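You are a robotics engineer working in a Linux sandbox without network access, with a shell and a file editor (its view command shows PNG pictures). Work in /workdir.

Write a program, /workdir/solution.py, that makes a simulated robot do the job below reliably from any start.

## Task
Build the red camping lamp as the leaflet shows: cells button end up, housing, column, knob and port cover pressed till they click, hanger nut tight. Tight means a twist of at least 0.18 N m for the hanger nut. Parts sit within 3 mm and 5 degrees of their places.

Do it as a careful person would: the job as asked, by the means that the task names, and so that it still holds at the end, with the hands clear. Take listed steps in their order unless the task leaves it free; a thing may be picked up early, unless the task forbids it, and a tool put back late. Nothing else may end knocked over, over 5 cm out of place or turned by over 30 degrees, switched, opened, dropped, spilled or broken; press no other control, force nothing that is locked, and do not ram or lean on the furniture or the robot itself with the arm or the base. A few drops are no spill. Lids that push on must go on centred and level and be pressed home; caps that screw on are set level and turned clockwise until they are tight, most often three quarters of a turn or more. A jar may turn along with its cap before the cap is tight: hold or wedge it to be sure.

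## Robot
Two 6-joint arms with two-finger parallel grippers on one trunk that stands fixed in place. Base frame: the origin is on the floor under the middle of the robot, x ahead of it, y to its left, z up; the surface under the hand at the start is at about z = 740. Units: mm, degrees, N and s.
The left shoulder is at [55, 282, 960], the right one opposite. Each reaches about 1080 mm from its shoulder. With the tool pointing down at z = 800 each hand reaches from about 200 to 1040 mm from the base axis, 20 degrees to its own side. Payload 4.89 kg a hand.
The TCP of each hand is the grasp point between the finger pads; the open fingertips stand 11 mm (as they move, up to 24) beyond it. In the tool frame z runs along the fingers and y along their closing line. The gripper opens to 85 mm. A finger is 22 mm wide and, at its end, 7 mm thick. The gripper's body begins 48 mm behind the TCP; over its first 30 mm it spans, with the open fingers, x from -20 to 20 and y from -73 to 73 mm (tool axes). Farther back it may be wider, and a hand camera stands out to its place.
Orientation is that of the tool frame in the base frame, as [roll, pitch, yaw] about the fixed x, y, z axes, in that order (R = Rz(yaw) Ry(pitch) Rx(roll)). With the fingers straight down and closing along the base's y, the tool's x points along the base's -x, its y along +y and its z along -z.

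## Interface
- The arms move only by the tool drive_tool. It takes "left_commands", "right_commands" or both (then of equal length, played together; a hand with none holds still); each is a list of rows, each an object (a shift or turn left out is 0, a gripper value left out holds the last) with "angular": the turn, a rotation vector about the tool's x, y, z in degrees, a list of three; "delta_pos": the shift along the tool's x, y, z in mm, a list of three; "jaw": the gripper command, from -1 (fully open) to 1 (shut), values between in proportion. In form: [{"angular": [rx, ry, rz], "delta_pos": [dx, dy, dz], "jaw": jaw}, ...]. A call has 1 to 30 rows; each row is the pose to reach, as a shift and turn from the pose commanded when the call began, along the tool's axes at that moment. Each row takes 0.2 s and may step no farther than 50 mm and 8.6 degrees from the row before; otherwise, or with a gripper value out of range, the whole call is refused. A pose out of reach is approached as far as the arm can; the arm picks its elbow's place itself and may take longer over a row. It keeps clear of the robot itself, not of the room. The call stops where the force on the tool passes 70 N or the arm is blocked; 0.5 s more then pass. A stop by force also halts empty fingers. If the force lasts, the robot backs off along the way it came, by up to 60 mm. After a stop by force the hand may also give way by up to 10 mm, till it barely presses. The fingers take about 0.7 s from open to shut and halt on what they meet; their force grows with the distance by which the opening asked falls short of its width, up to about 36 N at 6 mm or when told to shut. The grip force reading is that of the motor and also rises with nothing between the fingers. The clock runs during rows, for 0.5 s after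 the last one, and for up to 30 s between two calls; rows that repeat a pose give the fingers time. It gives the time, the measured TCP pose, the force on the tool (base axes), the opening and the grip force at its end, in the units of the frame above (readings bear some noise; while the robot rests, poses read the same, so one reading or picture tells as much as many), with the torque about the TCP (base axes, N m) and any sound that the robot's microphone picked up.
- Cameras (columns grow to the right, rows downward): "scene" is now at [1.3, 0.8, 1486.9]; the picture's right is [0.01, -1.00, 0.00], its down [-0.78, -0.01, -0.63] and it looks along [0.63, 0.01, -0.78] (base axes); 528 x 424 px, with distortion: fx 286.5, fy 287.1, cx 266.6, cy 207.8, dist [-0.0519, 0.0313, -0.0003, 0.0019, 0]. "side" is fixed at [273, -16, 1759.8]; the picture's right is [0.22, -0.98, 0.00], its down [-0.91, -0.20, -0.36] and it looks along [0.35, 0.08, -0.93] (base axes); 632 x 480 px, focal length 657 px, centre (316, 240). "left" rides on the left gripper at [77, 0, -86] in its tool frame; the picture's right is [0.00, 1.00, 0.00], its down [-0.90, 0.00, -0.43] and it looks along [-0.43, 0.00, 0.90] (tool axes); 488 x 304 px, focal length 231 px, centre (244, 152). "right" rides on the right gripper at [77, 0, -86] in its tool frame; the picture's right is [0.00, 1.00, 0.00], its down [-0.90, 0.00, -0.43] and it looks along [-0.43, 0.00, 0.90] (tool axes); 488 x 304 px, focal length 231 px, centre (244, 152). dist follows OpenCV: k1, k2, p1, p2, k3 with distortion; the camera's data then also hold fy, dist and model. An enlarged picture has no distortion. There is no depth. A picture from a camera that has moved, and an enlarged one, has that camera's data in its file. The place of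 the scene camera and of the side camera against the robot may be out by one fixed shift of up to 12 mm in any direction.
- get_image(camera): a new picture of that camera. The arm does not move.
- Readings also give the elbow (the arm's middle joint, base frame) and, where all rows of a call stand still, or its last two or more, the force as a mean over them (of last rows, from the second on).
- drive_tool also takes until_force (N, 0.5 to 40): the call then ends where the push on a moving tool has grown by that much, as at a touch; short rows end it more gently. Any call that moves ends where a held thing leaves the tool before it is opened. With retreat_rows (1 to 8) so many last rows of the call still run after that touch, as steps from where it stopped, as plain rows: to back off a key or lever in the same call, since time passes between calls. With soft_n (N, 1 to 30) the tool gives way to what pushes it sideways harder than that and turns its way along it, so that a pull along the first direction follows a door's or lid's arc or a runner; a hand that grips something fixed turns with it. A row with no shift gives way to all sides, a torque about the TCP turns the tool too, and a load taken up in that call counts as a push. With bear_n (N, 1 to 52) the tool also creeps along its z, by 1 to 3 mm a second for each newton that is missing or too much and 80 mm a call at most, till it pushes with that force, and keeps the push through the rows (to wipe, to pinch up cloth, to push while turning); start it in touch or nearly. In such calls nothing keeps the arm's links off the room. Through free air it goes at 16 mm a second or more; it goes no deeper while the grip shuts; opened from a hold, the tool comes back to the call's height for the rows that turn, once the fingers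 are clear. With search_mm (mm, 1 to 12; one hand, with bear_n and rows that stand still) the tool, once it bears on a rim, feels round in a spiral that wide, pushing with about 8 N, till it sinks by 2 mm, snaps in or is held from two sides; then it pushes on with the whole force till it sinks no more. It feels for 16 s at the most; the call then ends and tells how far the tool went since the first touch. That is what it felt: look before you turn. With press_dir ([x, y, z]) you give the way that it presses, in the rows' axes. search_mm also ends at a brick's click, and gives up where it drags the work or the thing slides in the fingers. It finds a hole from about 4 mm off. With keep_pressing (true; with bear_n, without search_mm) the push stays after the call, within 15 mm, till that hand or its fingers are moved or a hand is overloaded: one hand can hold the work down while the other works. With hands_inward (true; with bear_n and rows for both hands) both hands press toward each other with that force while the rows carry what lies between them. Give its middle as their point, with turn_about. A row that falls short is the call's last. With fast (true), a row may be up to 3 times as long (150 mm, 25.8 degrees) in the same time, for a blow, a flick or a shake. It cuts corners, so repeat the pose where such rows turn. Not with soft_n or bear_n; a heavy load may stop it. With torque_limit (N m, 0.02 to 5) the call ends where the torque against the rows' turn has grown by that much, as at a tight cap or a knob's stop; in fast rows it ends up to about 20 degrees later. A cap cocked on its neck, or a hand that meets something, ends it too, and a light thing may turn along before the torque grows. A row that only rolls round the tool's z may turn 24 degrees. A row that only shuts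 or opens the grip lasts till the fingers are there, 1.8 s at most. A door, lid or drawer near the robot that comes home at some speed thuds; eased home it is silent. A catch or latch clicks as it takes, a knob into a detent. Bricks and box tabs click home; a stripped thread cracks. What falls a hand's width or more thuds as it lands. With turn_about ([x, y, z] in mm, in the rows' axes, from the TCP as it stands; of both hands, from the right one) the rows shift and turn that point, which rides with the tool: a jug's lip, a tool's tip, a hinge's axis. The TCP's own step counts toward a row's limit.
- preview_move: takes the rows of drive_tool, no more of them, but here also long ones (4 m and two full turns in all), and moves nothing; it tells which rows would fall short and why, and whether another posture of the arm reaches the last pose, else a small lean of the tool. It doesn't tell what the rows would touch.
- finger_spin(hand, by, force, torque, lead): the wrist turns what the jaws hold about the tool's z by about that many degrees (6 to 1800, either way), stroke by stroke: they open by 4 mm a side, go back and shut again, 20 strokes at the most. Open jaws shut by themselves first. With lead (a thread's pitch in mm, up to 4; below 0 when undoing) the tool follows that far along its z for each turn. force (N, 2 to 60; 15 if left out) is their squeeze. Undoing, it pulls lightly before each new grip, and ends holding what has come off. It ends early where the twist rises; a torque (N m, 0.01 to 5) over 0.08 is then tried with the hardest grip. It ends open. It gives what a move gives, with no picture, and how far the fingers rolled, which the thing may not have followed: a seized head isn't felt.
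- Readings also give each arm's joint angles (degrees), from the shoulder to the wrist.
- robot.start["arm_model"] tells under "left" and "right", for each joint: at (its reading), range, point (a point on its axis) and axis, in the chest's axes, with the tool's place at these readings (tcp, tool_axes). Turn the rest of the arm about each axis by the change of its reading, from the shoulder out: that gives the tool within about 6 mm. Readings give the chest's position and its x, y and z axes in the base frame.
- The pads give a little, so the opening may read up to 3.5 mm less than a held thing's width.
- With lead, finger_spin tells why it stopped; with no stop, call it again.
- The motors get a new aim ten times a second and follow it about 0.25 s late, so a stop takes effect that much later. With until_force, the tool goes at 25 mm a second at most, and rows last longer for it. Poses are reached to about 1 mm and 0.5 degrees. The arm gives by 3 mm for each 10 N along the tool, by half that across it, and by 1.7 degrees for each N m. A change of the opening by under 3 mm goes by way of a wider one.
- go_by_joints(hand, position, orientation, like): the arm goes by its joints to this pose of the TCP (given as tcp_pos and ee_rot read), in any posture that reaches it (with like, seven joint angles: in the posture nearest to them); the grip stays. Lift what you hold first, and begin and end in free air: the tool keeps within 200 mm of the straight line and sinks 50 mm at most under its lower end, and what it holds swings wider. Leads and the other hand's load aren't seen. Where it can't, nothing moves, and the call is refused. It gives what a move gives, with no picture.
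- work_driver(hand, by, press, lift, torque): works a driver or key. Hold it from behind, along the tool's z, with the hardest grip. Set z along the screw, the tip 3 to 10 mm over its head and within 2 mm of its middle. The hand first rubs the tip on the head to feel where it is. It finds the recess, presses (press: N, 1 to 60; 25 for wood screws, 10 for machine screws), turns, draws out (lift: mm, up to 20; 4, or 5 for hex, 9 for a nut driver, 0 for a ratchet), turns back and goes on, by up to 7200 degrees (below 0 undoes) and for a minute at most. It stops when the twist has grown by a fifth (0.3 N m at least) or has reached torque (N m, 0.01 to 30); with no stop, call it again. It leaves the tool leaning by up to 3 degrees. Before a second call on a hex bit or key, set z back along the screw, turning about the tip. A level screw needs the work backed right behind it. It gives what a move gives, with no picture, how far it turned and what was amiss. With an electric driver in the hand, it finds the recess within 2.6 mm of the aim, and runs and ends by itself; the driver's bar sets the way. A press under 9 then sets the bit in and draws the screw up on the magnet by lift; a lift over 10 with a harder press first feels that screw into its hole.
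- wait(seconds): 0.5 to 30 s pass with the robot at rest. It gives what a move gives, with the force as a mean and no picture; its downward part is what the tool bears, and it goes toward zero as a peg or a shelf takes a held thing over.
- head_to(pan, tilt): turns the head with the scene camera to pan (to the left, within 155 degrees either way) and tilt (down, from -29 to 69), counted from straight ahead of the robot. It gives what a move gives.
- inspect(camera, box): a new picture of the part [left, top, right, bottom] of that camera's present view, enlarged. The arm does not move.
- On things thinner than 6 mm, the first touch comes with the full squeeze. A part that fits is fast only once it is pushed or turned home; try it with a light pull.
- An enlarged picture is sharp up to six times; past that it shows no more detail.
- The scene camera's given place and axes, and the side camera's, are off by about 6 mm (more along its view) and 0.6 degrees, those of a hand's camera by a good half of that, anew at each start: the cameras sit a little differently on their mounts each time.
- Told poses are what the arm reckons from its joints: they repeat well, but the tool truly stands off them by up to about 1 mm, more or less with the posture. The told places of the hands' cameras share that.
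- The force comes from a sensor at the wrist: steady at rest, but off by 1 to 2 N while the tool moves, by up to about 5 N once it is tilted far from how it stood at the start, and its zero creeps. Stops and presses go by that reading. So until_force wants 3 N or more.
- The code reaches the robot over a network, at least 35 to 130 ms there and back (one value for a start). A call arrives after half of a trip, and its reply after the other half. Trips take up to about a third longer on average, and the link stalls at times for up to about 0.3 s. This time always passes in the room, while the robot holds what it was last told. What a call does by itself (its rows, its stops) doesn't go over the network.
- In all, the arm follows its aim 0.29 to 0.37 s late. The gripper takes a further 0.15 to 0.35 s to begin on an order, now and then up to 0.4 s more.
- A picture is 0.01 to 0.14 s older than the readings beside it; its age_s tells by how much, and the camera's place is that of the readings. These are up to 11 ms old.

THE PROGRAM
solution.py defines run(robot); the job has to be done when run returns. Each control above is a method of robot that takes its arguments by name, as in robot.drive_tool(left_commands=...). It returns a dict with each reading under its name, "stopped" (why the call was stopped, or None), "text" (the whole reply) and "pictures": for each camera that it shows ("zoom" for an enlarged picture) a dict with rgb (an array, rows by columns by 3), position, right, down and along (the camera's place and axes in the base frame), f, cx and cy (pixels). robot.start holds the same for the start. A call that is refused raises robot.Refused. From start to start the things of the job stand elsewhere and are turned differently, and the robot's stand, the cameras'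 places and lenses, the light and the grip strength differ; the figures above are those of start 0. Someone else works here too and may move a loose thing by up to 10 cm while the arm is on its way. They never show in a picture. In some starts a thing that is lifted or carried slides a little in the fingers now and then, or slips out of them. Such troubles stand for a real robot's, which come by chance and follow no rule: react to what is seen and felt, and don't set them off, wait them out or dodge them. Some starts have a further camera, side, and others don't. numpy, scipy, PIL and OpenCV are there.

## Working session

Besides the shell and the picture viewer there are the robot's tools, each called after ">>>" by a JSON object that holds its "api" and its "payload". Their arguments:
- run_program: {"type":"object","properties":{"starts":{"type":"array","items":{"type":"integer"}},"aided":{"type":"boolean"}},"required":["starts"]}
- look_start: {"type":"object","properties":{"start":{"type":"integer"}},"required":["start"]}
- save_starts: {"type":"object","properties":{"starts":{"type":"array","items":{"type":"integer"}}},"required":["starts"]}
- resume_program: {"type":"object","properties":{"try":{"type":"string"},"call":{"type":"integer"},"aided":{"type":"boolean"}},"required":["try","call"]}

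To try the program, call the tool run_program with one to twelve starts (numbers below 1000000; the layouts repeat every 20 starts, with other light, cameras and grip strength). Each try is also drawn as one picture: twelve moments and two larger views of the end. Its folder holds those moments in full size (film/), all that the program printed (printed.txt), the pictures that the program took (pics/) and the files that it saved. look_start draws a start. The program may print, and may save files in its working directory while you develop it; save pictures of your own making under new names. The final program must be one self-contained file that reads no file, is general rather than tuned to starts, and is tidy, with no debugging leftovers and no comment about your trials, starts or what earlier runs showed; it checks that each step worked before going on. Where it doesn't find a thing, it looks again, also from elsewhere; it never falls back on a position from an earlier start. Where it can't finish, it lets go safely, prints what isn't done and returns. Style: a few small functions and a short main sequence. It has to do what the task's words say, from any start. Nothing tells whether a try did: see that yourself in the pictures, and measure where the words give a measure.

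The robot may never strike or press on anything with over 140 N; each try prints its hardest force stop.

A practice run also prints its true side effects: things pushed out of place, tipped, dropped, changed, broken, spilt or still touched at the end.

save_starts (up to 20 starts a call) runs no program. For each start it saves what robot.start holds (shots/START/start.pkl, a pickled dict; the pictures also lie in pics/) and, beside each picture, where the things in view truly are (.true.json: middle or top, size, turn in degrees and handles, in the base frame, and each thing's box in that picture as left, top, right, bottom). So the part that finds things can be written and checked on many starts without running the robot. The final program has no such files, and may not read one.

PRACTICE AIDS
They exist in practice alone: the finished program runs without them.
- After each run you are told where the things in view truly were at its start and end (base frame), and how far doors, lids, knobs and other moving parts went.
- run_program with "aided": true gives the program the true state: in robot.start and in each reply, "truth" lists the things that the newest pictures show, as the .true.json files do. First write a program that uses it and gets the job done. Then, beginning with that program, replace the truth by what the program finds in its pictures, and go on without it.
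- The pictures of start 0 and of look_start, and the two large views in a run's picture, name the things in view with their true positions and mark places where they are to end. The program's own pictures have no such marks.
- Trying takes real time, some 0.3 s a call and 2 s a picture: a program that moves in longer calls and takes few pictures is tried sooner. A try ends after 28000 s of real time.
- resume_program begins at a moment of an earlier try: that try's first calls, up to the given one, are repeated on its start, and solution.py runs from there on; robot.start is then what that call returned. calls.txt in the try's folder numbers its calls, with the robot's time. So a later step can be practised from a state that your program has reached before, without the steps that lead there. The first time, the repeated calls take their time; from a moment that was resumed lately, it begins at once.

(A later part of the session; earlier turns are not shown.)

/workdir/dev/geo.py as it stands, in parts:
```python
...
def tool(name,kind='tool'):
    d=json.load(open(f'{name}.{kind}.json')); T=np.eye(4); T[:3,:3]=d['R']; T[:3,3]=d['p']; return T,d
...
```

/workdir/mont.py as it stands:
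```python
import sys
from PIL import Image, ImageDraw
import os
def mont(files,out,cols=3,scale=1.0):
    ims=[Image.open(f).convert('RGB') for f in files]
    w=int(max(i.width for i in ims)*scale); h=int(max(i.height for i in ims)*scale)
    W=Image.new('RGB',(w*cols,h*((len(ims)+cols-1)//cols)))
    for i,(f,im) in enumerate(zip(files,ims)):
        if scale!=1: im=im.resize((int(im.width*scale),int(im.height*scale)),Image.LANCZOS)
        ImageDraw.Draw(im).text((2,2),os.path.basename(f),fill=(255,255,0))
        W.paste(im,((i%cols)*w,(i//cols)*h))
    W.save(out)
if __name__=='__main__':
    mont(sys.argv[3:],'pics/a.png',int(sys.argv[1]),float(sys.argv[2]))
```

View /workdir/pics/a.png

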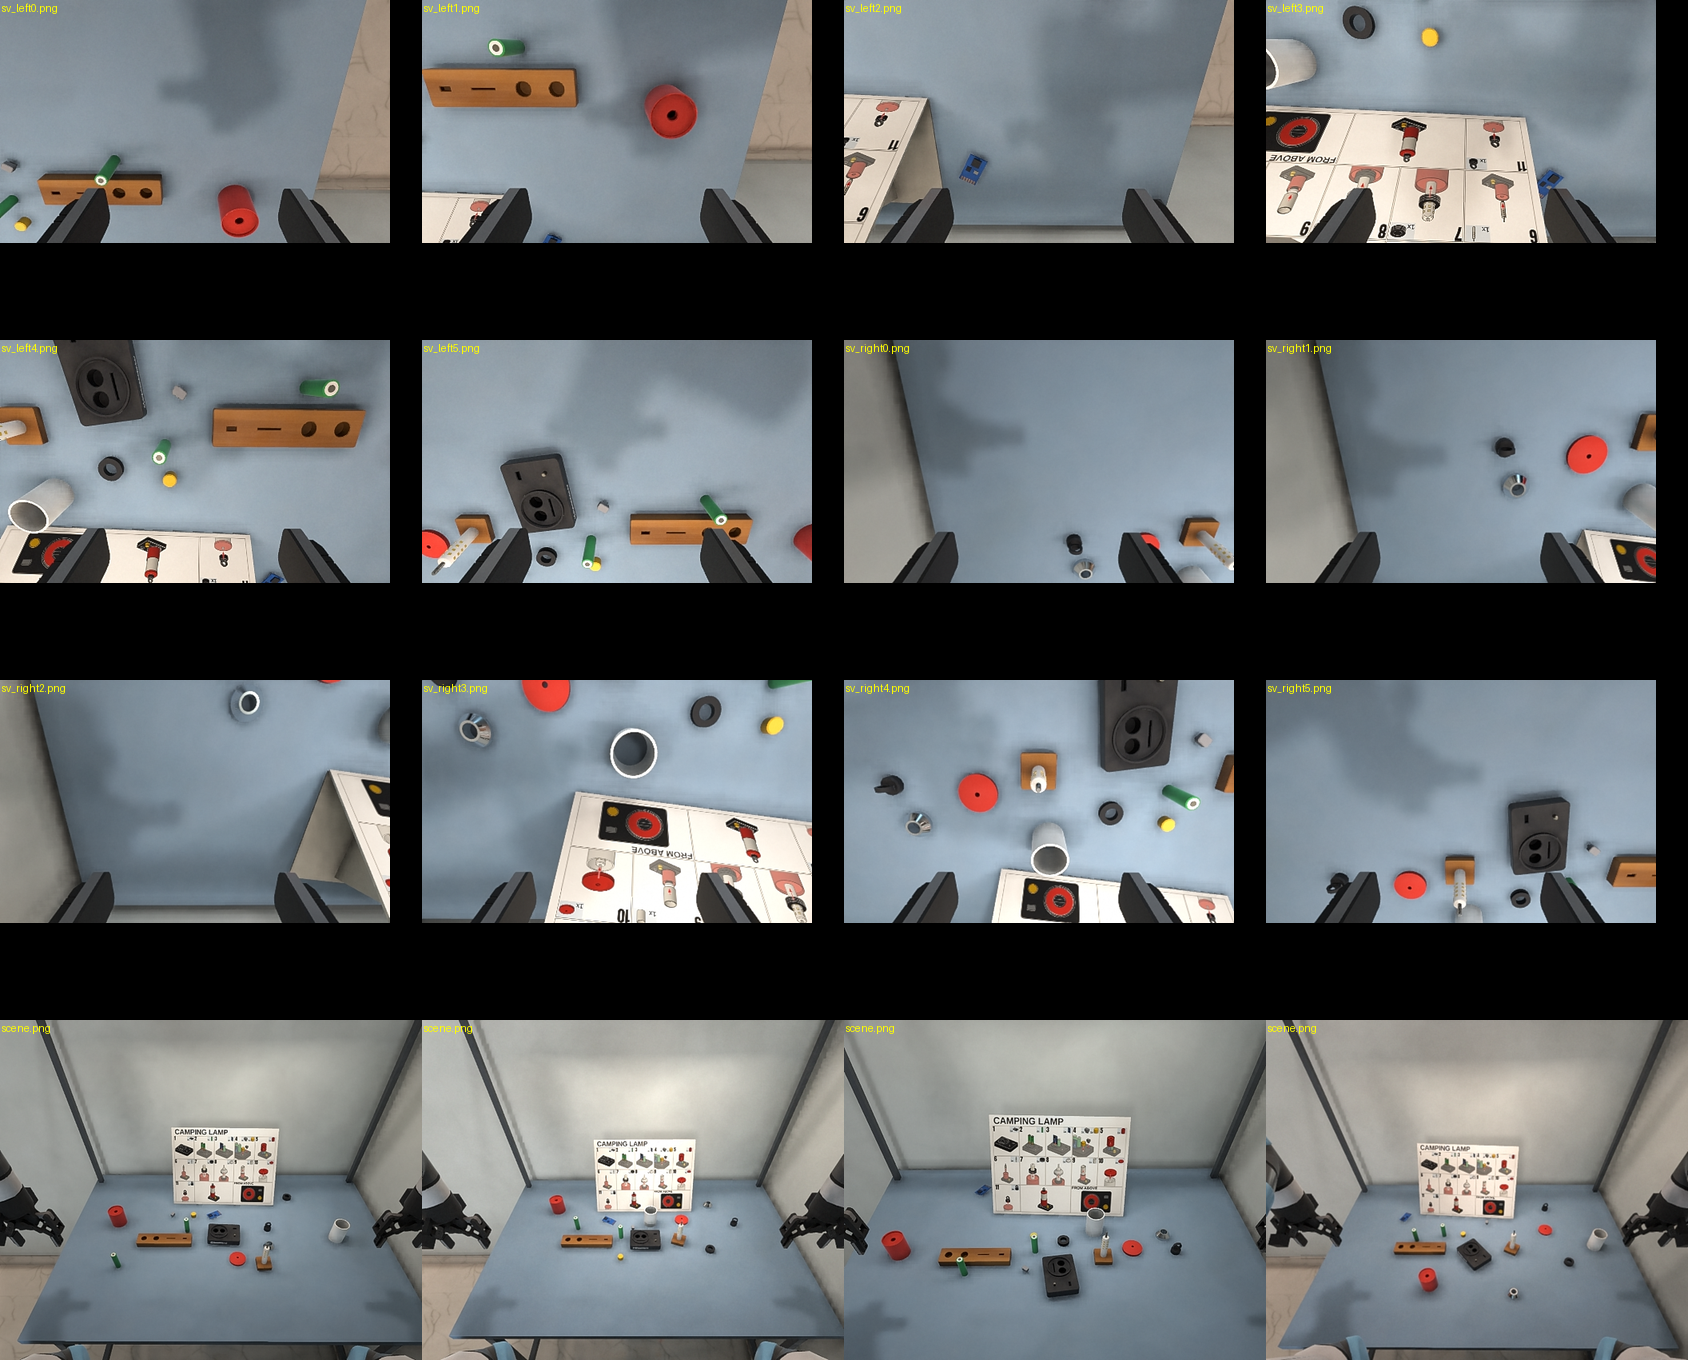

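```bash
cd /workdir; mkdir -p src; cat > src/a_geo.py <<'E'
"""Builds the camping lamp. Lengths are in mm, angles in degrees, poses are 4 x 4 matrices."""
from dataclasses import dataclass
from itertools import product

import cv2
import numpy as np
from numpy.linalg import inv, norm
from scipy.spatial import ConvexHull
from scipy.spatial.transform import Rotation

TABLE = 740.0


class Failed(Exception):
    """A step did not work."""


# ---------------------------------------------------------------- poses and shapes

def pose(shift=(0, 0, 0), turn=(0, 0, 0)):
    matrix = np.eye(4)
    matrix[:3, :3] = Rotation.from_rotvec(turn, degrees=True).as_matrix()
    matrix[:3, 3] = shift
    return matrix


def level(shift, yaw=0.0):
    return pose(shift, (0, 0, yaw))


def raised(frame, by):
    return pose((0, 0, by)) @ frame


def apply(frame, points):
    return np.asarray(points, float) @ frame[:3, :3].T + frame[:3, 3]


def turn_of(frame):
    return Rotation.from_matrix(frame[:3, :3]).as_rotvec(degrees=True)


def wrapped(angle):
    return (angle + 180) % 360 - 180


def circle(radius, z, x=0.0, y=0.0, corners=40):
    angles = np.arange(corners) * 2 * np.pi / corners
    return np.c_[x + radius * np.cos(angles), y + radius * np.sin(angles), np.full(corners, z)]


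def oblong(width, depth, z, x=0.0, y=0.0, rounding=0.0):
    points = []
    for quarter, (sx, sy) in enumerate([(1, 1), (-1, 1), (-1, -1), (1, -1)]):
        for angle in (quarter + np.linspace(0, 1, 5 if rounding else 1)) * np.pi / 2:
            points.append([x + sx * (width / 2 - rounding) + rounding * np.cos(angle),
                           y + sy * (depth / 2 - rounding) + rounding * np.sin(angle), z])
    return np.array(points)


def cylinder(radius, bottom, top, top_radius=None, **place):
    return circle(radius, bottom, **place), circle(top_radius or radius, top, **place)


def block(width, depth, bottom, top, **place):
    return oblong(width, depth, bottom, **place), oblong(width, depth, top, **place)


def upright(outline):
    """Stands a level outline up in the x-z plane: y becomes z and z becomes -y."""
    return apply(pose(turn=(90, 0, 0)), outline)


class Shape:
    """Convex solids, each between two outlines, and further outlines that show on them."""

    def __init__(self, solids, marks=()):
        self.solids, self.marks = list(solids), list(marks)
        self.corners = np.vstack([np.vstack(solid) for solid in self.solids])
        self.planes = [np.unique(ConvexHull(np.vstack(solid)).equations.round(4), axis=0)
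                       for solid in self.solids]

    def joined(self, other, at):
        return Shape(self.solids + [[apply(at, line) for line in solid] for solid in other.solids],
                     self.marks + [apply(at, line) for line in other.marks])

    def distance(self, points):
        """How far each point lies outside the shape, at the least."""
        return np.min([(points @ p[:, :3].T + p[:, 3]).max(1) for p in self.planes], axis=0)

    def hides(self, points, eye, margin=-0.15):
        """Which points lie behind or inside the shape, seen from the eye."""
        hidden = np.zeros(len(points), bool)
        for planes in self.planes:
            rate = (eye - points) @ planes[:, :3].T + 1e-9
            meets = (margin - points @ planes[:, :3].T - planes[:, 3]) / rate
            enters, leaves = np.where(rate < 0, meets, 0), np.where(rate > 0, meets, 1)
            hidden |= enters.max(1).clip(0) < leaves.min(1)
        return hidden

    def edges(self, eye, step):
        """Points on the edges that the eye sees, and the edges' directions there."""
        lines = [line for solid in self.solids for line in solid] + self.marks
        starts, ends = list(lines), [np.roll(line, -1, 0) for line in lines]
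        for low, high in self.solids:
            facing = (np.cross(np.roll(low, -1, 0) - low, high - low) * (eye - low)).sum(1) > 0
            border = facing != np.roll(facing, 1)
            starts.append(low[border])
            ends.append(high[border])
        starts = np.vstack(starts)
        spans = np.vstack(ends) - starts
        lengths = norm(spans, axis=1)
        total = np.r_[0, lengths.cumsum()]
        along = np.arange(step / 2, total[-1], step)
        index = np.searchsorted(total, along) - 1
        ways = spans[index] / lengths[index, None]
        points = starts[index] + ways * (along - total[index])[:, None]
        seen = ~self.hides(points, eye)
        return points[seen], ways[seen]


E
cat > src/b_parts.py <<'E'
# ---------------------------------------------------------------- the things on the table
# Each shape has its origin under its middle and z up, as it stands in the finished lamp.

AXIS = -18.0
BASE = Shape([block(120, 86, 2, 24, rounding=7), cylinder(2.9, 24, 34, x=40, y=-20, corners=16)],
             [circle(33.5, 31, AXIS), circle(9.65, 24, AXIS - 12.5, 7), circle(9.65, 24, AXIS + 12.5, 7),
              oblong(30.7, 2.6, 24, AXIS, -14.4), oblong(12.7, 5.15, 24, 40, 20)])
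CELL = Shape([cylinder(9.15, 0.5, 64.3)], [circle(7.3, 65), circle(3.7, 65.5)])
BOARD = Shape([block(30, 1.8, 0, 56), block(14, 9.8, 39, 53)],
              [upright(oblong(8, 10, 2.9, -7, 28)), upright(oblong(7, 6, 2.9, 6.5, 28))]
              + [upright(oblong(2.4, 7.4, 0.95, x, 4)) for x in np.arange(-11, 12, 4.4)])
COVER = Shape([block(11.8, 4.4, 0, 7.5), block(18, 12, 7.8, 16, rounding=2.6)],
              [oblong(16, 10, 17, rounding=1.6)])
KNOB = Shape([cylinder(10.35, 0, 14.6)], [circle(8.9, 16), circle(3.2, 0)])
HOUSING = Shape([cylinder(29, 0, 65)], [circle(27.6, 65), circle(25.9, 0)])
COLUMN = Shape([cylinder(5.9, 0, 9), cylinder(8.9, 9, 85), cylinder(2.9, 85, 104.5, corners=16)])
RING = Shape([cylinder(18, 0, 12)], [circle(9.75, 0), circle(9.75, 12)])
CONE = Shape([cylinder(21, 0, 8), cylinder(21, 8, 19, 12.5)], [circle(9.8, 0), circle(9.8, 19)])
DIFFUSER = Shape([cylinder(26, 0, 74)], [circle(23.4, 0), circle(23.4, 74)])
HOOD = Shape([cylinder(29, 0, 8), cylinder(29, 8, 12, 10)], [circle(4.6, 0), circle(3.7, 12)])
NUT = Shape([cylinder(14.05, 0, 12, corners=12), [upright(line) for line in cylinder(12, -3, 3, y=25.5)]],
            [upright(circle(8, side, y=25.5)) for side in (-3, 3)])


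E
cat > src/c_see.py <<'E'
# ---------------------------------------------------------------- measuring in pictures

class View:
    """A picture, the pose of its camera, and the shapes (with poses) that stand in its way."""

    def __init__(self, picture, camera, blockers=()):
        self.camera, self.blockers = camera, list(blockers)
        self.rgb = picture["rgb"].astype(np.float32)
        self.smooth = cv2.GaussianBlur(self.rgb, (0, 0), 0.8)
        self.size = np.array(self.rgb.shape[1::-1])
        self.focal, self.centre = picture["f"], np.array([picture["cx"], picture["cy"]]) - 0.5

    def project(self, points, frame=np.eye(4)):
        local = apply(inv(self.camera) @ frame, points)
        return local[..., :2] / local[..., 2:].clip(1) * self.focal + self.centre

    def scale(self, point):
        """Pixels for each mm at this point."""
        return self.focal / apply(inv(self.camera), point)[2]

    def edges(self, shape, at):
        """The shape's edge points that show in the picture, their pixels and the normals there."""
        eye = self.camera[:3, 3]
        step = 4 / self.scale(apply(at, shape.corners.mean(0)))
        points, ways = shape.edges(apply(inv(at), eye), step)
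        pixels = self.project(points, at)
        seen = ((pixels > 4) & (pixels < self.size - 5)).all(1)
        for blocker, frame in self.blockers:
            seen &= ~blocker.hides(apply(inv(frame) @ at, points), apply(inv(frame), eye), 0.4)
        normals = (self.project(points + 0.1 * ways, at) - pixels)[:, ::-1] * [1, -1]
        normals /= norm(normals, axis=1, keepdims=True) + 1e-9
        return points[seen], pixels[seen], normals[seen]

    def find_edges(self, pixels, normals, reach):
        """How far along each normal the picture has an edge, and how strong that is."""
        offsets = np.arange(-reach - 2, reach + 2.1, 0.5)
        lines = pixels[:, None] + offsets[:, None] * normals[:, None]
        aside = (normals[:, ::-1] * [1.5, -1.5])[:, None]
        profile = sum(sampled(self.smooth, lines + side * aside) for side in (-1, 0, 1)) / 3
        slope = norm(profile[:, 4:] - profile[:, :-4], axis=2) / 2
        before, here, after, offsets = slope[:, :-2], slope[:, 1:-1], slope[:, 2:], offsets[3:-3]
        merit = ((here >= before) & (here > after)) * np.sqrt(here) * np.exp(-(offsets / reach) ** 2)
        best = np.arange(len(pixels)), merit.argmax(1)
        bend = np.minimum(before - 2 * here + after, -1e-6)
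        return (offsets + 0.25 * (before - after) / bend)[best], here[best] * (merit[best] > 0)


def sampled(image, pixels):
    return cv2.remap(image, pixels.astype(np.float32), None, cv2.INTER_LINEAR,
                     borderMode=cv2.BORDER_REPLICATE)


def varied(at, pivot, change):
    """The pose after a shift and turn along the pivot frame's axes."""
    return pivot @ pose(change[:3], change[3:]) @ inv(pivot) @ at


def coarse_fit(view, shape, at, pivot, changes, blur):
    """Of these changes of the pose, the one that lays the shape's edges best on the picture's."""
    points, _, normals = view.edges(shape, at)
    if len(points) < 10:
        return np.zeros(6)
    points, normals = (part[::len(part) // 200 + 1] for part in (points, normals))
    sigma = max(1.0, blur * view.scale(apply(at, points.mean(0))))
    image = cv2.GaussianBlur(view.rgb, (0, 0), sigma)
    pixels = np.array([view.project(points, varied(at, pivot, change)) for change in changes])
    slope = norm(sampled(image, pixels + sigma * normals) - sampled(image, pixels - sigma * normals), axis=2)
    return np.array(changes[np.minimum(slope, 30).sum(1).argmax()], float)


def fit(view, shape, at, pivot, spread, change=None, reaches=(1.5, 1.0, 0.6, 0.4, 0.3)):
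    """Lays the shape's edges on the picture's. The spread tells how far the pose may be off,
    along and about the pivot's axes. Gives the pose and the share of edges that were found."""
    spread = np.maximum(spread, 1e-3)
    change = np.zeros(6) if change is None else change.copy()
    for reach in reaches:
        now = varied(at, pivot, change)
        points, pixels, normals = view.edges(shape, now)
        if len(points) < 10:
            return at, 0.0
        scale = view.scale(apply(now, points.mean(0)))
        found, strength = view.find_edges(pixels, normals, max(2, round(reach * scale)))
        rates = np.array([((view.project(points, varied(at, pivot, change + 0.01 * axis)) - pixels)
                           * normals).sum(1) / 0.01 for axis in np.eye(6)]).T
        trust = np.clip((strength - 2) / 8, 0, 1) * min(1, 30 / len(points)) / (0.3 + 0.03 * scale) ** 2
        step = np.zeros(6)
        for _ in range(6):
            weights = trust / (1 + ((found - rates @ step) / max(0.6, reach * scale / 3)) ** 2)
            prior = 1 / (spread ** 2 + ((change + step) / 3) ** 2)
            step = np.linalg.solve(rates.T @ (rates * weights[:, None]) + np.diag(prior),
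                                   rates.T @ (found * weights) - prior * change)
        change += step
    close = np.abs(found - rates @ step) < max(1.0, 0.25 * scale)
    return varied(at, pivot, change), np.mean(close & (strength > 2.5))


def grid(**spans):
    """All changes of a pose within these (from, to, step) of x, y, z, rx, ry and rz."""
    axes = [spans.get(name, (0, 0, 1)) for name in ("x", "y", "z", "rx", "ry", "rz")]
    return list(product(*[np.arange(low, high + step / 2, step) for low, high, step in axes]))


E
cat > src/d_hand.py <<'E'
# ---------------------------------------------------------------- the hands

DOWN = pose(turn=(0, 180, 0))
CAMERA = pose((77, 0, -86), (0, -25.57, 0)) @ pose(turn=(0, 0, 90))


def tip(opening):
    """How far the fingertips stand beyond the TCP."""
    return np.sqrt(57.5 ** 2 - (opening / 2 - 5.65) ** 2) - 33.65


def pads(opening):
    outline = np.vstack([oblong(22, 37.4, 0, rounding=5)[:10], oblong(22, 37.4, 0)[2:]])
    faces = [(-opening / 2 - 6.7, -opening / 2 - 0.1), (opening / 2 + 0.1, opening / 2 + 6.7)]
    return Shape([[upright(outline + [0, tip(opening) - 18.7, face]) for face in pair] for pair in faces])


def fingers(opening):
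    """The pads with what carries them."""
    backs = [block(15, 8, -50, tip(opening) - 5, y=side * (opening / 2 + 10)) for side in (-1, 1)]
    links = [block(36, 50, -60, tip(opening) - 38, y=side * (opening / 2 + 25)) for side in (-1, 1)]
    return Shape(pads(opening).solids + backs + links)


def top_down(place, yaw=0.0):
    return level(place, yaw) @ DOWN


def yaw_of(tool):
    return np.degrees(np.arctan2(-tool[0, 1], tool[1, 1]))


def axes_of(picture):
    frame = pose(picture["position"])
    frame[:3, :3] = Rotation.from_matrix(np.c_[picture["right"], picture["down"], picture["along"]]).as_matrix()
    return frame


def between(start, end, step):
    """Poses from after the start to the end, at most so many mm and 8 degrees apart."""
    change = inv(start) @ end
    shift, turn = change[:3, 3], turn_of(change)
    count = int(max(norm(shift) / step, norm(turn) / 8)) + 1
    return [start @ pose(shift * k / count, turn * k / count) for k in range(1, count + 1)]


class Hand:
    def __init__(self, robot, name):
        self.robot, self.name = robot, name
        self.side = 1 if name == "left" else -1
        self.mount = CAMERA
        self.read(robot.start)

    def read(self, reply):
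        self.reply = reply
        self.tool = pose(reply[self.name + "_tcp_pos"])
        self.tool[:3, :3] = Rotation.from_euler("xyz", reply[self.name + "_ee_rot"], degrees=True).as_matrix()
        self.opening = reply[self.name + "_opening"]
        self.force = np.array(reply[self.name + "_wrist_force"])
        return reply

    def drive(self, rows, **options):
        return self.read(self.robot.drive_tool(**{self.name + "_commands": rows}, **options))

    def move(self, *goals, step=40, opening=None, rest=0, **options):
        """Goes through these poses in straight lines. Tells why it was stopped, if it was."""
        path = [self.tool]
        for goal in goals:
            path += between(path[-1], goal, step)
        path = path[1:] + [path[-1]] * rest
        jaw = {} if opening is None else {"jaw": jaw_for(opening)}
        origin = self.tool
        for first in range(0, len(path), 21):
            changes = [inv(origin) @ goal for goal in path[first:first + 21]]
            rows = [{"delta_pos": list(c[:3, 3]), "angular": list(turn_of(c)), **jaw} for c in changes]
            if self.drive(rows, **options)["stopped"]:
                return self.reply["stopped"]
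            origin = origin @ changes[-1]
        return None

    def advance(self, by, step=10, **options):
        """Goes along the tool's z."""
        return self.move(self.tool @ pose((0, 0, by)), step=step, **options)

    def set_opening(self, opening):
        self.drive([{"jaw": jaw_for(opening)}])

    def look(self, points, margin=8.0, blockers=None):
        """A picture from the hand's camera, enlarged to these points and a margin round them."""
        local = apply(inv(self.tool @ self.mount), points)
        pixels = local[:, :2] / local[:, 2:].clip(20) * 231 + [244, 152]
        border = 231 * margin / local[:, 2].clip(20).min()
        low, high = (pixels.min(0) - border).clip(0, [448, 264]), (pixels.max(0) + border).clip(40, [488, 304])
        picture = self.robot.inspect(camera=self.name, box=[int(v) for v in (*low, *high)])["pictures"]["zoom"]
        self.tool[:3, :3] = axes_of(picture)[:3, :3] @ CAMERA[:3, :3].T
        blockers = [(fingers(self.opening), self.tool)] if blockers is None else blockers
        return View(picture, self.tool @ self.mount, blockers)

    def calibrate(self):
        """Finds how the camera truly sits on the hand, from the open fingers in its picture."""
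        shape = pads(self.opening)
        view = self.look(apply(self.tool, shape.corners), 7, [])
        span = (-7, 7, 1)
        change = coarse_fit(view, shape, self.tool, view.camera, grid(x=span, y=span, z=(-6, 6, 2)), 0.5)
        seen, share = fit(view, shape, self.tool, view.camera, (4, 4, 4, 0.3, 0.3, 0.3), change)
        if share < 0.5:
            raise Failed(f"the {self.name} camera doesn't see its fingers")
        self.mount = inv(seen) @ view.camera


def jaw_for(opening):
    return float(np.clip(1 - (opening + 0.3) / 42.6, -1, 1)) if opening else 1.0


E
cat > src/x_dev.py <<'E'
# ---- development helpers
import json as _json, pickle as _pickle
_n=[0]
def draw(view, tag, *items):
    im=np.ascontiguousarray(((view.rgb/255)**.8*255).astype(np.uint8))
    for shape,at in items:
        for u in view.edges(shape,at)[1]:
            x,y=np.round(u).astype(int); im[y,x]=(0,255,0)
    _n[0]+=1
    cv2.imwrite(f'v{_n[0]:03d}_{tag}.png',im[...,::-1])
def fmt(T): return f'{T[:3,3].round(2)} {turn_of(T).round(1)}'
def heard(r):
    skip=('t:','left_','right_','chest','head pan','left joints','right joints')
    return ' | '.join(l for l in r['text'].split('\n') if not l.startswith(skip))
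E
cat > dev/e1.py <<'E'
def run(robot):
    truth=robot.start['truth']
    def true(name,k=0):
        t=[t for t in truth if t['name']==name][k]
        return level(t['centre'][:2]+[t['foot_top_z'][0]],t['yaw'])
    L,R=Hand(robot,'left'),Hand(robot,'right')
    for h in(L,R): h.calibrate(); print(fmt(inv(CAMERA)@h.mount))
    R.move(top_down((450,-430,1000)))
    S=dict(lamp=BASE,at=true('lamp base'))
    def pick(h,shape,at,width,grip,yaw,tag):
        top=shape.corners[:,2].max()
        g=top_down(at[:3,3]+[0,0,grip+tip(width)],yaw)
        hover=raised(g,max(top-grip+45,100-grip))@pose((-20,0,0))
        h.move(top_down([*h.tool[:2,3],max(h.tool[2,3],960)],yaw_of(h.tool)),top_down([*hover[:2,3],960],yaw),hover,opening=width+14,rest=1)
        v=h.look(apply(at,shape.corners)); piv=pose(at[:3,3])
        c=coarse_fit(v,shape,at,piv,grid(x=(-4,4,.7),y=(-4,4,.7)),.4)
        at2,share=fit(v,shape,at,piv,(3,3,.7,0,0,3),c); draw(v,tag,(shape,at2))
        print(tag,'seen',fmt(at2),round(share,2)); at=at2
        g=top_down(at[:3,3]+[0,0,grip+tip(width)],yaw)
        h.move(raised(g,top-grip+8)); h.move(g,step=10); h.set_opening(0)
        hold=inv(h.tool)@at; print('  grip',h.opening,fmt(hold),h.force)
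        h.move(top_down([*h.tool[:2,3],960],yaw))
        return hold
    def place(h,shape,hold,seat,lead,yaw,press,tag,free=True):
        def goal():
            target=S['at']@seat
            if free: target=level(target[:3,3],0)
            g=target@inv(hold)
            return level(target[:3,3],wrapped(yaw-yaw_of(g)))@pose(-target[:3,3])@g if free else g
        g=goal(); hover=raised(g,lead+35)@pose((-35,0,0))
        h.move(top_down([*hover[:2,3],max(960,hover[2,3])],yaw_of(hover)),hover,rest=1)
        v=h.look(apply(h.tool@hold,shape.corners),5); piv=h.tool@pose((0,0,tip(h.opening)-5))
        a,share=fit(v,shape,h.tool@hold,piv,(.3,.3,.5,.3,.5,.5)); draw(v,tag+'_held',(shape,a)); print('  held',fmt(inv(hold)@inv(h.tool)@a),round(share,2))
        hold=inv(h.tool)@a
        v=h.look(apply(S['at'],S['lamp'].corners),5); v.blockers.append((shape,h.tool@hold)); piv=pose(S['at'][:3,3])
        c=coarse_fit(v,S['lamp'],S['at'],piv,grid(x=(-4,4,.7),y=(-4,4,.7),rz=(-2,2,1)),.4)
        S['at'],share=fit(v,S['lamp'],S['at'],piv,(3,3,1,0,0,3),c); draw(v,tag+'_lamp',(S['lamp'],S['at'])); print('  lamp',fmt(S['at']),round(share,2))
        g=goal()
        for up in(10,6,3):
            h.move(raised(g,lead+up),step=20); print('  err',(h.tool-raised(g,lead+up))[:3,3].round(2))
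        def rep(w): print('  ',w,'foot',(inv(S['at'])@h.tool@hold)[:3,3].round(2),'F',h.force,h.reply[h.name+'_moment'],h.opening,'t',h.reply['t'],heard(h.reply))
        h.advance(lead+3+8,step=3,until_force=4); rep('down')
        for f in press: h.drive([{}]*6,bear_n=f); rep(f'press {f}')
        z=(inv(S['at'])@h.tool@hold)[2,3]
        h.set_opening(h.opening+9); rep('open')
        h.advance(-(shape.corners[:,2].max()+10),step=15)
        S['lamp']=S['lamp'].joined(shape,seat)
    by=-152+180
    hold=pick(L,CELL,true('green cell',0),18,48,0,'cell'); place(L,CELL,hold,pose((AXIS-12.5,7,10)),14,by,[10],'cell')
    hold=pick(L,CELL,true('green cell',1),18,48,0,'cell'); place(L,CELL,hold,pose((AXIS+12.5,7,10)),14,by,[10],'cell')
    hold=pick(L,COVER,true('port cover')@level((0,0,0),180),12,9.5,-49,'cover'); place(L,COVER,hold,level((40,20,17),180),7,by,[8,15,25,35],'cover',False)
    hold=pick(L,KNOB,true('yellow knob'),20.5,6,90,'knob'); place(L,KNOB,hold,pose((40,-20,25)),11,by,[8,15,25,35],'knob')
    v=L.look(apply(S['at'],S['lamp'].corners)); draw(v,'end',(S['lamp'],S['at']))
E
cat src/[a-d]_*.py src/x_dev.py dev/e1.py > solution.py; python3 -c "import solution"
```

```text
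(no output)
```

>>> {"api": "run_program", "payload": {"starts": [0], "aided": true}}

```text
start 0: the program ran to its end; ended at 108 s after 74 calls; force stops 0; side effects: none; picture: runs/007_start0/film.png
truly, at the start (base frame, mm): lamp base middle [639.0, 0.0, 758.0], turned -152.0 degrees; green cell middle [813.0, 394.0, 773.0], turned -39.0 degrees; green cell middle [711.0, 277.0, 773.0], turned 140.0 degrees; circuit board middle [701.0, 178.0, 744.0], turned -91.0 degrees; cooling ring middle [517.0, 62.0, 746.0], turned 0.0 degrees; reflector cone middle [797.0, -286.0, 749.0], turned -136.0 degrees; white diffuser middle [661.0, -252.0, 777.0], turned -47.0 degrees; red hood middle [704.0, -381.0, 746.0], turned 93.0 degrees; red housing middle [585.0, 418.0, 772.0], turned -70.0 degrees; yellow knob middle [661.0, 279.0, 748.0], turned 146.0 degrees; port cover middle [696.0, 125.0, 748.0], turned 131.0 degrees; light column middle [574.0, -135.0, 799.0], turned -80.0 degrees; hanger nut middle [855.0, -185.0, 759.0], turned 112.0 degrees; cell stand middle [605.0, 245.0, 751.0], turned -90.0 degrees; column stand middle [574.0, -135.0, 748.0], turned -80.0 degrees; leaflet middle [896.0, 69.0, 873.0], turned -94.0 degrees
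truly, at the end (base frame, mm): lamp base middle [652.0, 1.0, 758.0], turned -145.0 degrees; green cell middle [680.0, 13.0, 779.0], turned 1.0 degrees; green cell middle [715.0, -194.0, 749.0], turned -64.0 degrees; circuit board middle [701.0, 178.0, 744.0], turned -91.0 degrees; cooling ring middle [517.0, 62.0, 746.0], turned 0.0 degrees; reflector cone middle [797.0, -286.0, 749.0], turned -136.0 degrees; white diffuser middle [661.0, -252.0, 777.0], turned -47.0 degrees; red hood middle [704.0, -381.0, 746.0], turned 93.0 degrees; red housing middle [585.0, 418.0, 772.0], turned -70.0 degrees; yellow knob middle [595.0, -16.0, 776.0], turned 48.0 degrees; port cover middle [585.0, -96.0, 749.0], turned 10.0 degrees; light column middle [574.0, -135.0, 799.0], turned -80.0 degrees; hanger nut middle [855.0, -185.0, 759.0], turned 112.0 degrees; column stand middle [574.0, -135.0, 748.0], turned -80.0 degrees; cell stand middle [605.0, 245.0, 751.0], turned -90.0 degrees; leaflet middle [896.0, 69.0, 873.0], turned -94.0 degrees
-169.6  -60.2   -0.3] [0.  0.5 0. ]
  held [1.06 0.48 0.48] [ 0.6 -1.2 -0. ] 0.67
  lamp [6.3900e+02 2.3000e-01 7.4171e+02] [  -0.     0.  -151.7] 0.81
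  err [-2.51 -0.92 -8.98]
  err [ 0.09  0.68 -0.08]
  err [-0.01 -0.72  0.12]
   down foot [-6.35  7.54  2.52] F [-2.6 -0.8  0.9] [-0.08, 0.03, 0.01] 18.1 t 44.8 
   press 10 foot [-6.26  8.5  -2.37] F [-4.4 -2.   8.5] [-0.05, 0.04, 0.02] 18.1 t 46.7 
   open foot [-6.    8.54 -2.28] F [0.2 0.6 0.6] [-0.07, 0.03, 0.0] 28.0 t 48.9 
cover seen [696.   125.09 740.4 ] [ -0.  -0. -49.] 0.99
  grip 12.0 [ 0.31 -0.14 32.8 ] [  -0.4 -179.9    0.5] [-0.2  0.5 -0.4]
  held [0.15 0.24 0.56] [-0.  -0.6 -0.1] 0.97
  lamp [641.23  -4.08 742.34] [  -0.    0. -150.] 0.24
  err [0.57 0.5  2.02]
  err [ 1.47 -1.9   5.62]
  err [ 0.77 -0.7   8.52]
   down foot [39.53 22.33 35.91] F [-0.7 -0.9  2.3] [0.02, 0.03, 0.01] 12.0 t 68.5 stopped in row 3 (left hand): the force on the tool changed by as much as was asked; the commanded pose now lies on the row's line, as far along as the tool got
   press 8 foot [39.21 23.48 35.71] F [-0.1 -1.6  7.3] [0.0, 0.02, -0.01] 12.0 t 70.4 
   press 15 foot [39.07 25.34 35.02] F [-0.1 -4.3 14.6] [0.01, -0.1, -0.04] 12.0 t 72.3 
   press 25 foot [38.87 25.89 34.72] F [-2.3 -6.2 24.3] [0.16, -0.15, -0.07] 12.0 t 74.2 
   press 35 foot [38.82 29.13 33.62] F [  1.1 -11.9  35.5] [0.08, -0.27, -0.12] 12.0 t 76.2 
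   open foot [39.05 29.28 34.12] F [-0.3 -0.3  0.3] [-0.01, -0.04, 0.0] 20.9 t 78.5 
knob seen [661.32 278.02 743.75] [ -0.    0.  147.1] 0.99
  grip 20.4 [ 0.18 -0.12 29.65] [ -86.1 -158.1   -0. ] [ 0.3  0.5 -0.1]
  held [-0.11  0.39 -0.88] [0.6 0.5 0. ] 0.99
  lamp [640.45  -6.86 741.93] [  -0.     0.  -144.9] 0.34
  err [-0.18  0.17 -0.26]
  err [ 0.02 -0.13  3.44]
  err [ 0.72 -1.63  5.94]
   down foot [ 39.55 -18.82  45.34] F [-1.2  0.5  2.6] [-0.07, -0.05, 0.0] 20.4 t 97.1 stopped in row 3 (left hand): the force on the tool changed by as much as was asked; the commanded pose now lies on the row's line, as far along as the tool got
   press 8 foot [ 39.41 -19.85  45.14] F [-1.4  0.4  6.6] [-0.03, -0.03, 0.0] 20.4 t 99.0 
   press 15 foot [ 39.49 -19.57  44.84] F [-1.7  1.2 14.2] [-0.13, -0.11, 0.0] 20.4 t 101.0 
   press 25 foot [ 39.84 -18.7   44.44] F [-3.4  1.4 24.8] [-0.18, -0.15, -0.02] 20.4 t 102.9 
   press 35 foot [ 39.73 -16.56  43.84] F [-5.   0.4 34.8] [-0.24, -0.21, -0.03] 20.4 t 104.8 
   open foot [ 39.15 -16.52  44.94] F [-0.6  0.2 -0.5] [-0.02, -0.08, 0.0] 29.5 t 107.1
```

```bash
cd /workdir; d=$(ls -d runs/* | tail -1); head -c 3000 $d/printed.txt; python3 mont.py 4 1 $d/v*.png
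```

```text
[-1.2   4.7   2.38] [-0.   0.2  0.1]
[ 0.26 -0.38  2.32] [0.1 0.1 0.1]
cell seen [812.25 393.73 740.81] [ -0.    0.  -38.9] 0.95
  grip 18.3 [-0.35 -0.37 71.79] [  59.9 -169.7   -0. ] [0.3 0.  0. ]
  held [ 0.45  0.35 -0.28] [-0.1 -0.5  0. ] 0.85
  lamp [6.3887e+02 4.5000e-01 7.4159e+02] [  -0.    -0.  -151.6] 0.95
  err [ 0.2  -0.69  0.34]
  err [-0.3   0.51  0.24]
  err [ 0.3  -0.19  0.04]
   down foot [-30.54   7.33   5.04] F [-0.3  0.3 -0.1] [-0.03, -0.08, 0.02] 18.3 t 21.8 stopped in row 9 (left hand): the force on the tool changed by as much as was asked; the commanded pose now lies on the row's line, as far along as the tool got
   press 10 foot [-30.6    7.8    4.84] F [-0.2  1.  10. ] [0.02, -0.01, 0.01] 18.3 t 23.7 
   open foot [-30.6    7.8    4.94] F [0.  0.1 0.2] [-0.01, 0.01, 0.01] 28.0 t 25.4 
cell seen [711.15 276.76 740.86] [  0.    0.  140.9] 0.94
  grip 18.3 [-2.000e-01  4.000e-02  7.164e+01] [-169.6  -60.2   -0.3] [0.  0.5 0. ]
  held [1.06 0.48 0.48] [ 0.6 -1.2 -0. ] 0.67
  lamp [6.3900e+02 2.3000e-01 7.4171e+02] [  -0.     0.  -151.7] 0.81
  err [-2.51 -0.92 -8.98]
  err [ 0.09  0.68 -0.08]
  err [-0.01 -0.72  0.12]
   down foot [-6.35  7.54  2.52] F [-2.6 -0.8  0.9] [-0.08, 0.03, 0.01] 18.1 t 44.8 
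   press 10 foot [-6.26  8.5  -2.37] F [-4.4 -2.   8.5] [-0.05, 0.04, 0.02] 18.1 t 46.7 
   open foot [-6.    8.54 -2.28] F [0.2 0.6 0.6] [-0.07, 0.03, 0.0] 28.0 t 48.9 
cover seen [696.   125.09 740.4 ] [ -0.  -0. -49.] 0.99
  grip 12.0 [ 0.31 -0.14 32.8 ] [  -0.4 -179.9    0.5] [-0.2  0.5 -0.4]
  held [0.15 0.24 0.56] [-0.  -0.6 -0.1] 0.97
  lamp [641.23  -4.08 742.34] [  -0.    0. -150.] 0.24
  err [0.57 0.5  2.02]
  err [ 1.47 -1.9   5.62]
  err [ 0.77 -0.7   8.52]
   down foot [39.53 22.33 35.91] F [-0.7 -0.9  2.3] [0.02, 0.03, 0.01] 12.0 t 68.5 stopped in row 3 (left hand): the force on the tool changed by as much as was asked; the commanded pose now lies on the row's line, as far along as the tool got
   press 8 foot [39.21 23.48 35.71] F [-0.1 -1.6  7.3] [0.0, 0.02, -0.01] 12.0 t 70.4 
   press 15 foot [39.07 25.34 35.02] F [-0.1 -4.3 14.6] [0.01, -0.1, -0.04] 12.0 t 72.3 
   press 25 foot [38.87 25.89 34.72] F [-2.3 -6.2 24.3] [0.16, -0.15, -0.07] 12.0 t 74.2 
   press 35 foot [38.82 29.13 33.62] F [  1.1 -11.9  35.5] [0.08, -0.27, -0.12] 12.0 t 76.2 
   open foot [39.05 29.28 34.12] F [-0.3 -0.3  0.3] [-0.01, -0.04, 0.0] 20.9 t 78.5 
knob seen [661.32 278.02 743.75] [ -0.    0.  147.1] 0.99
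  grip 20.4 [ 0.18 -0.12 29.65] [ -86.1 -158.1   -0. ] [ 0.3  0.5 -0.1]
  held [-0.11  0.39 -0.88] [0.6 0.5 0. ] 0.99
  lamp [640.45  -6.86 741.93] [  -0.     0.  -144.9] 0.34
  err [-0.18  0.17 -0.26]
  err [ 0.02 -0.13  3.44]
  err [ 0.72 -1.63  5.94]
   down foot [ 39.55 -18.82  45.34] F [-1.2  0.5  2.6] [-0.07, -0.05, 0.0] 20.4 t 97.1 stopped in row 3 (left hand): the force on the tool changed by as much as was asked; the commanded pose now lies on the row's line, as far along as the tool got
   press 8 foot [ 39.41 -19.85  45.1
```

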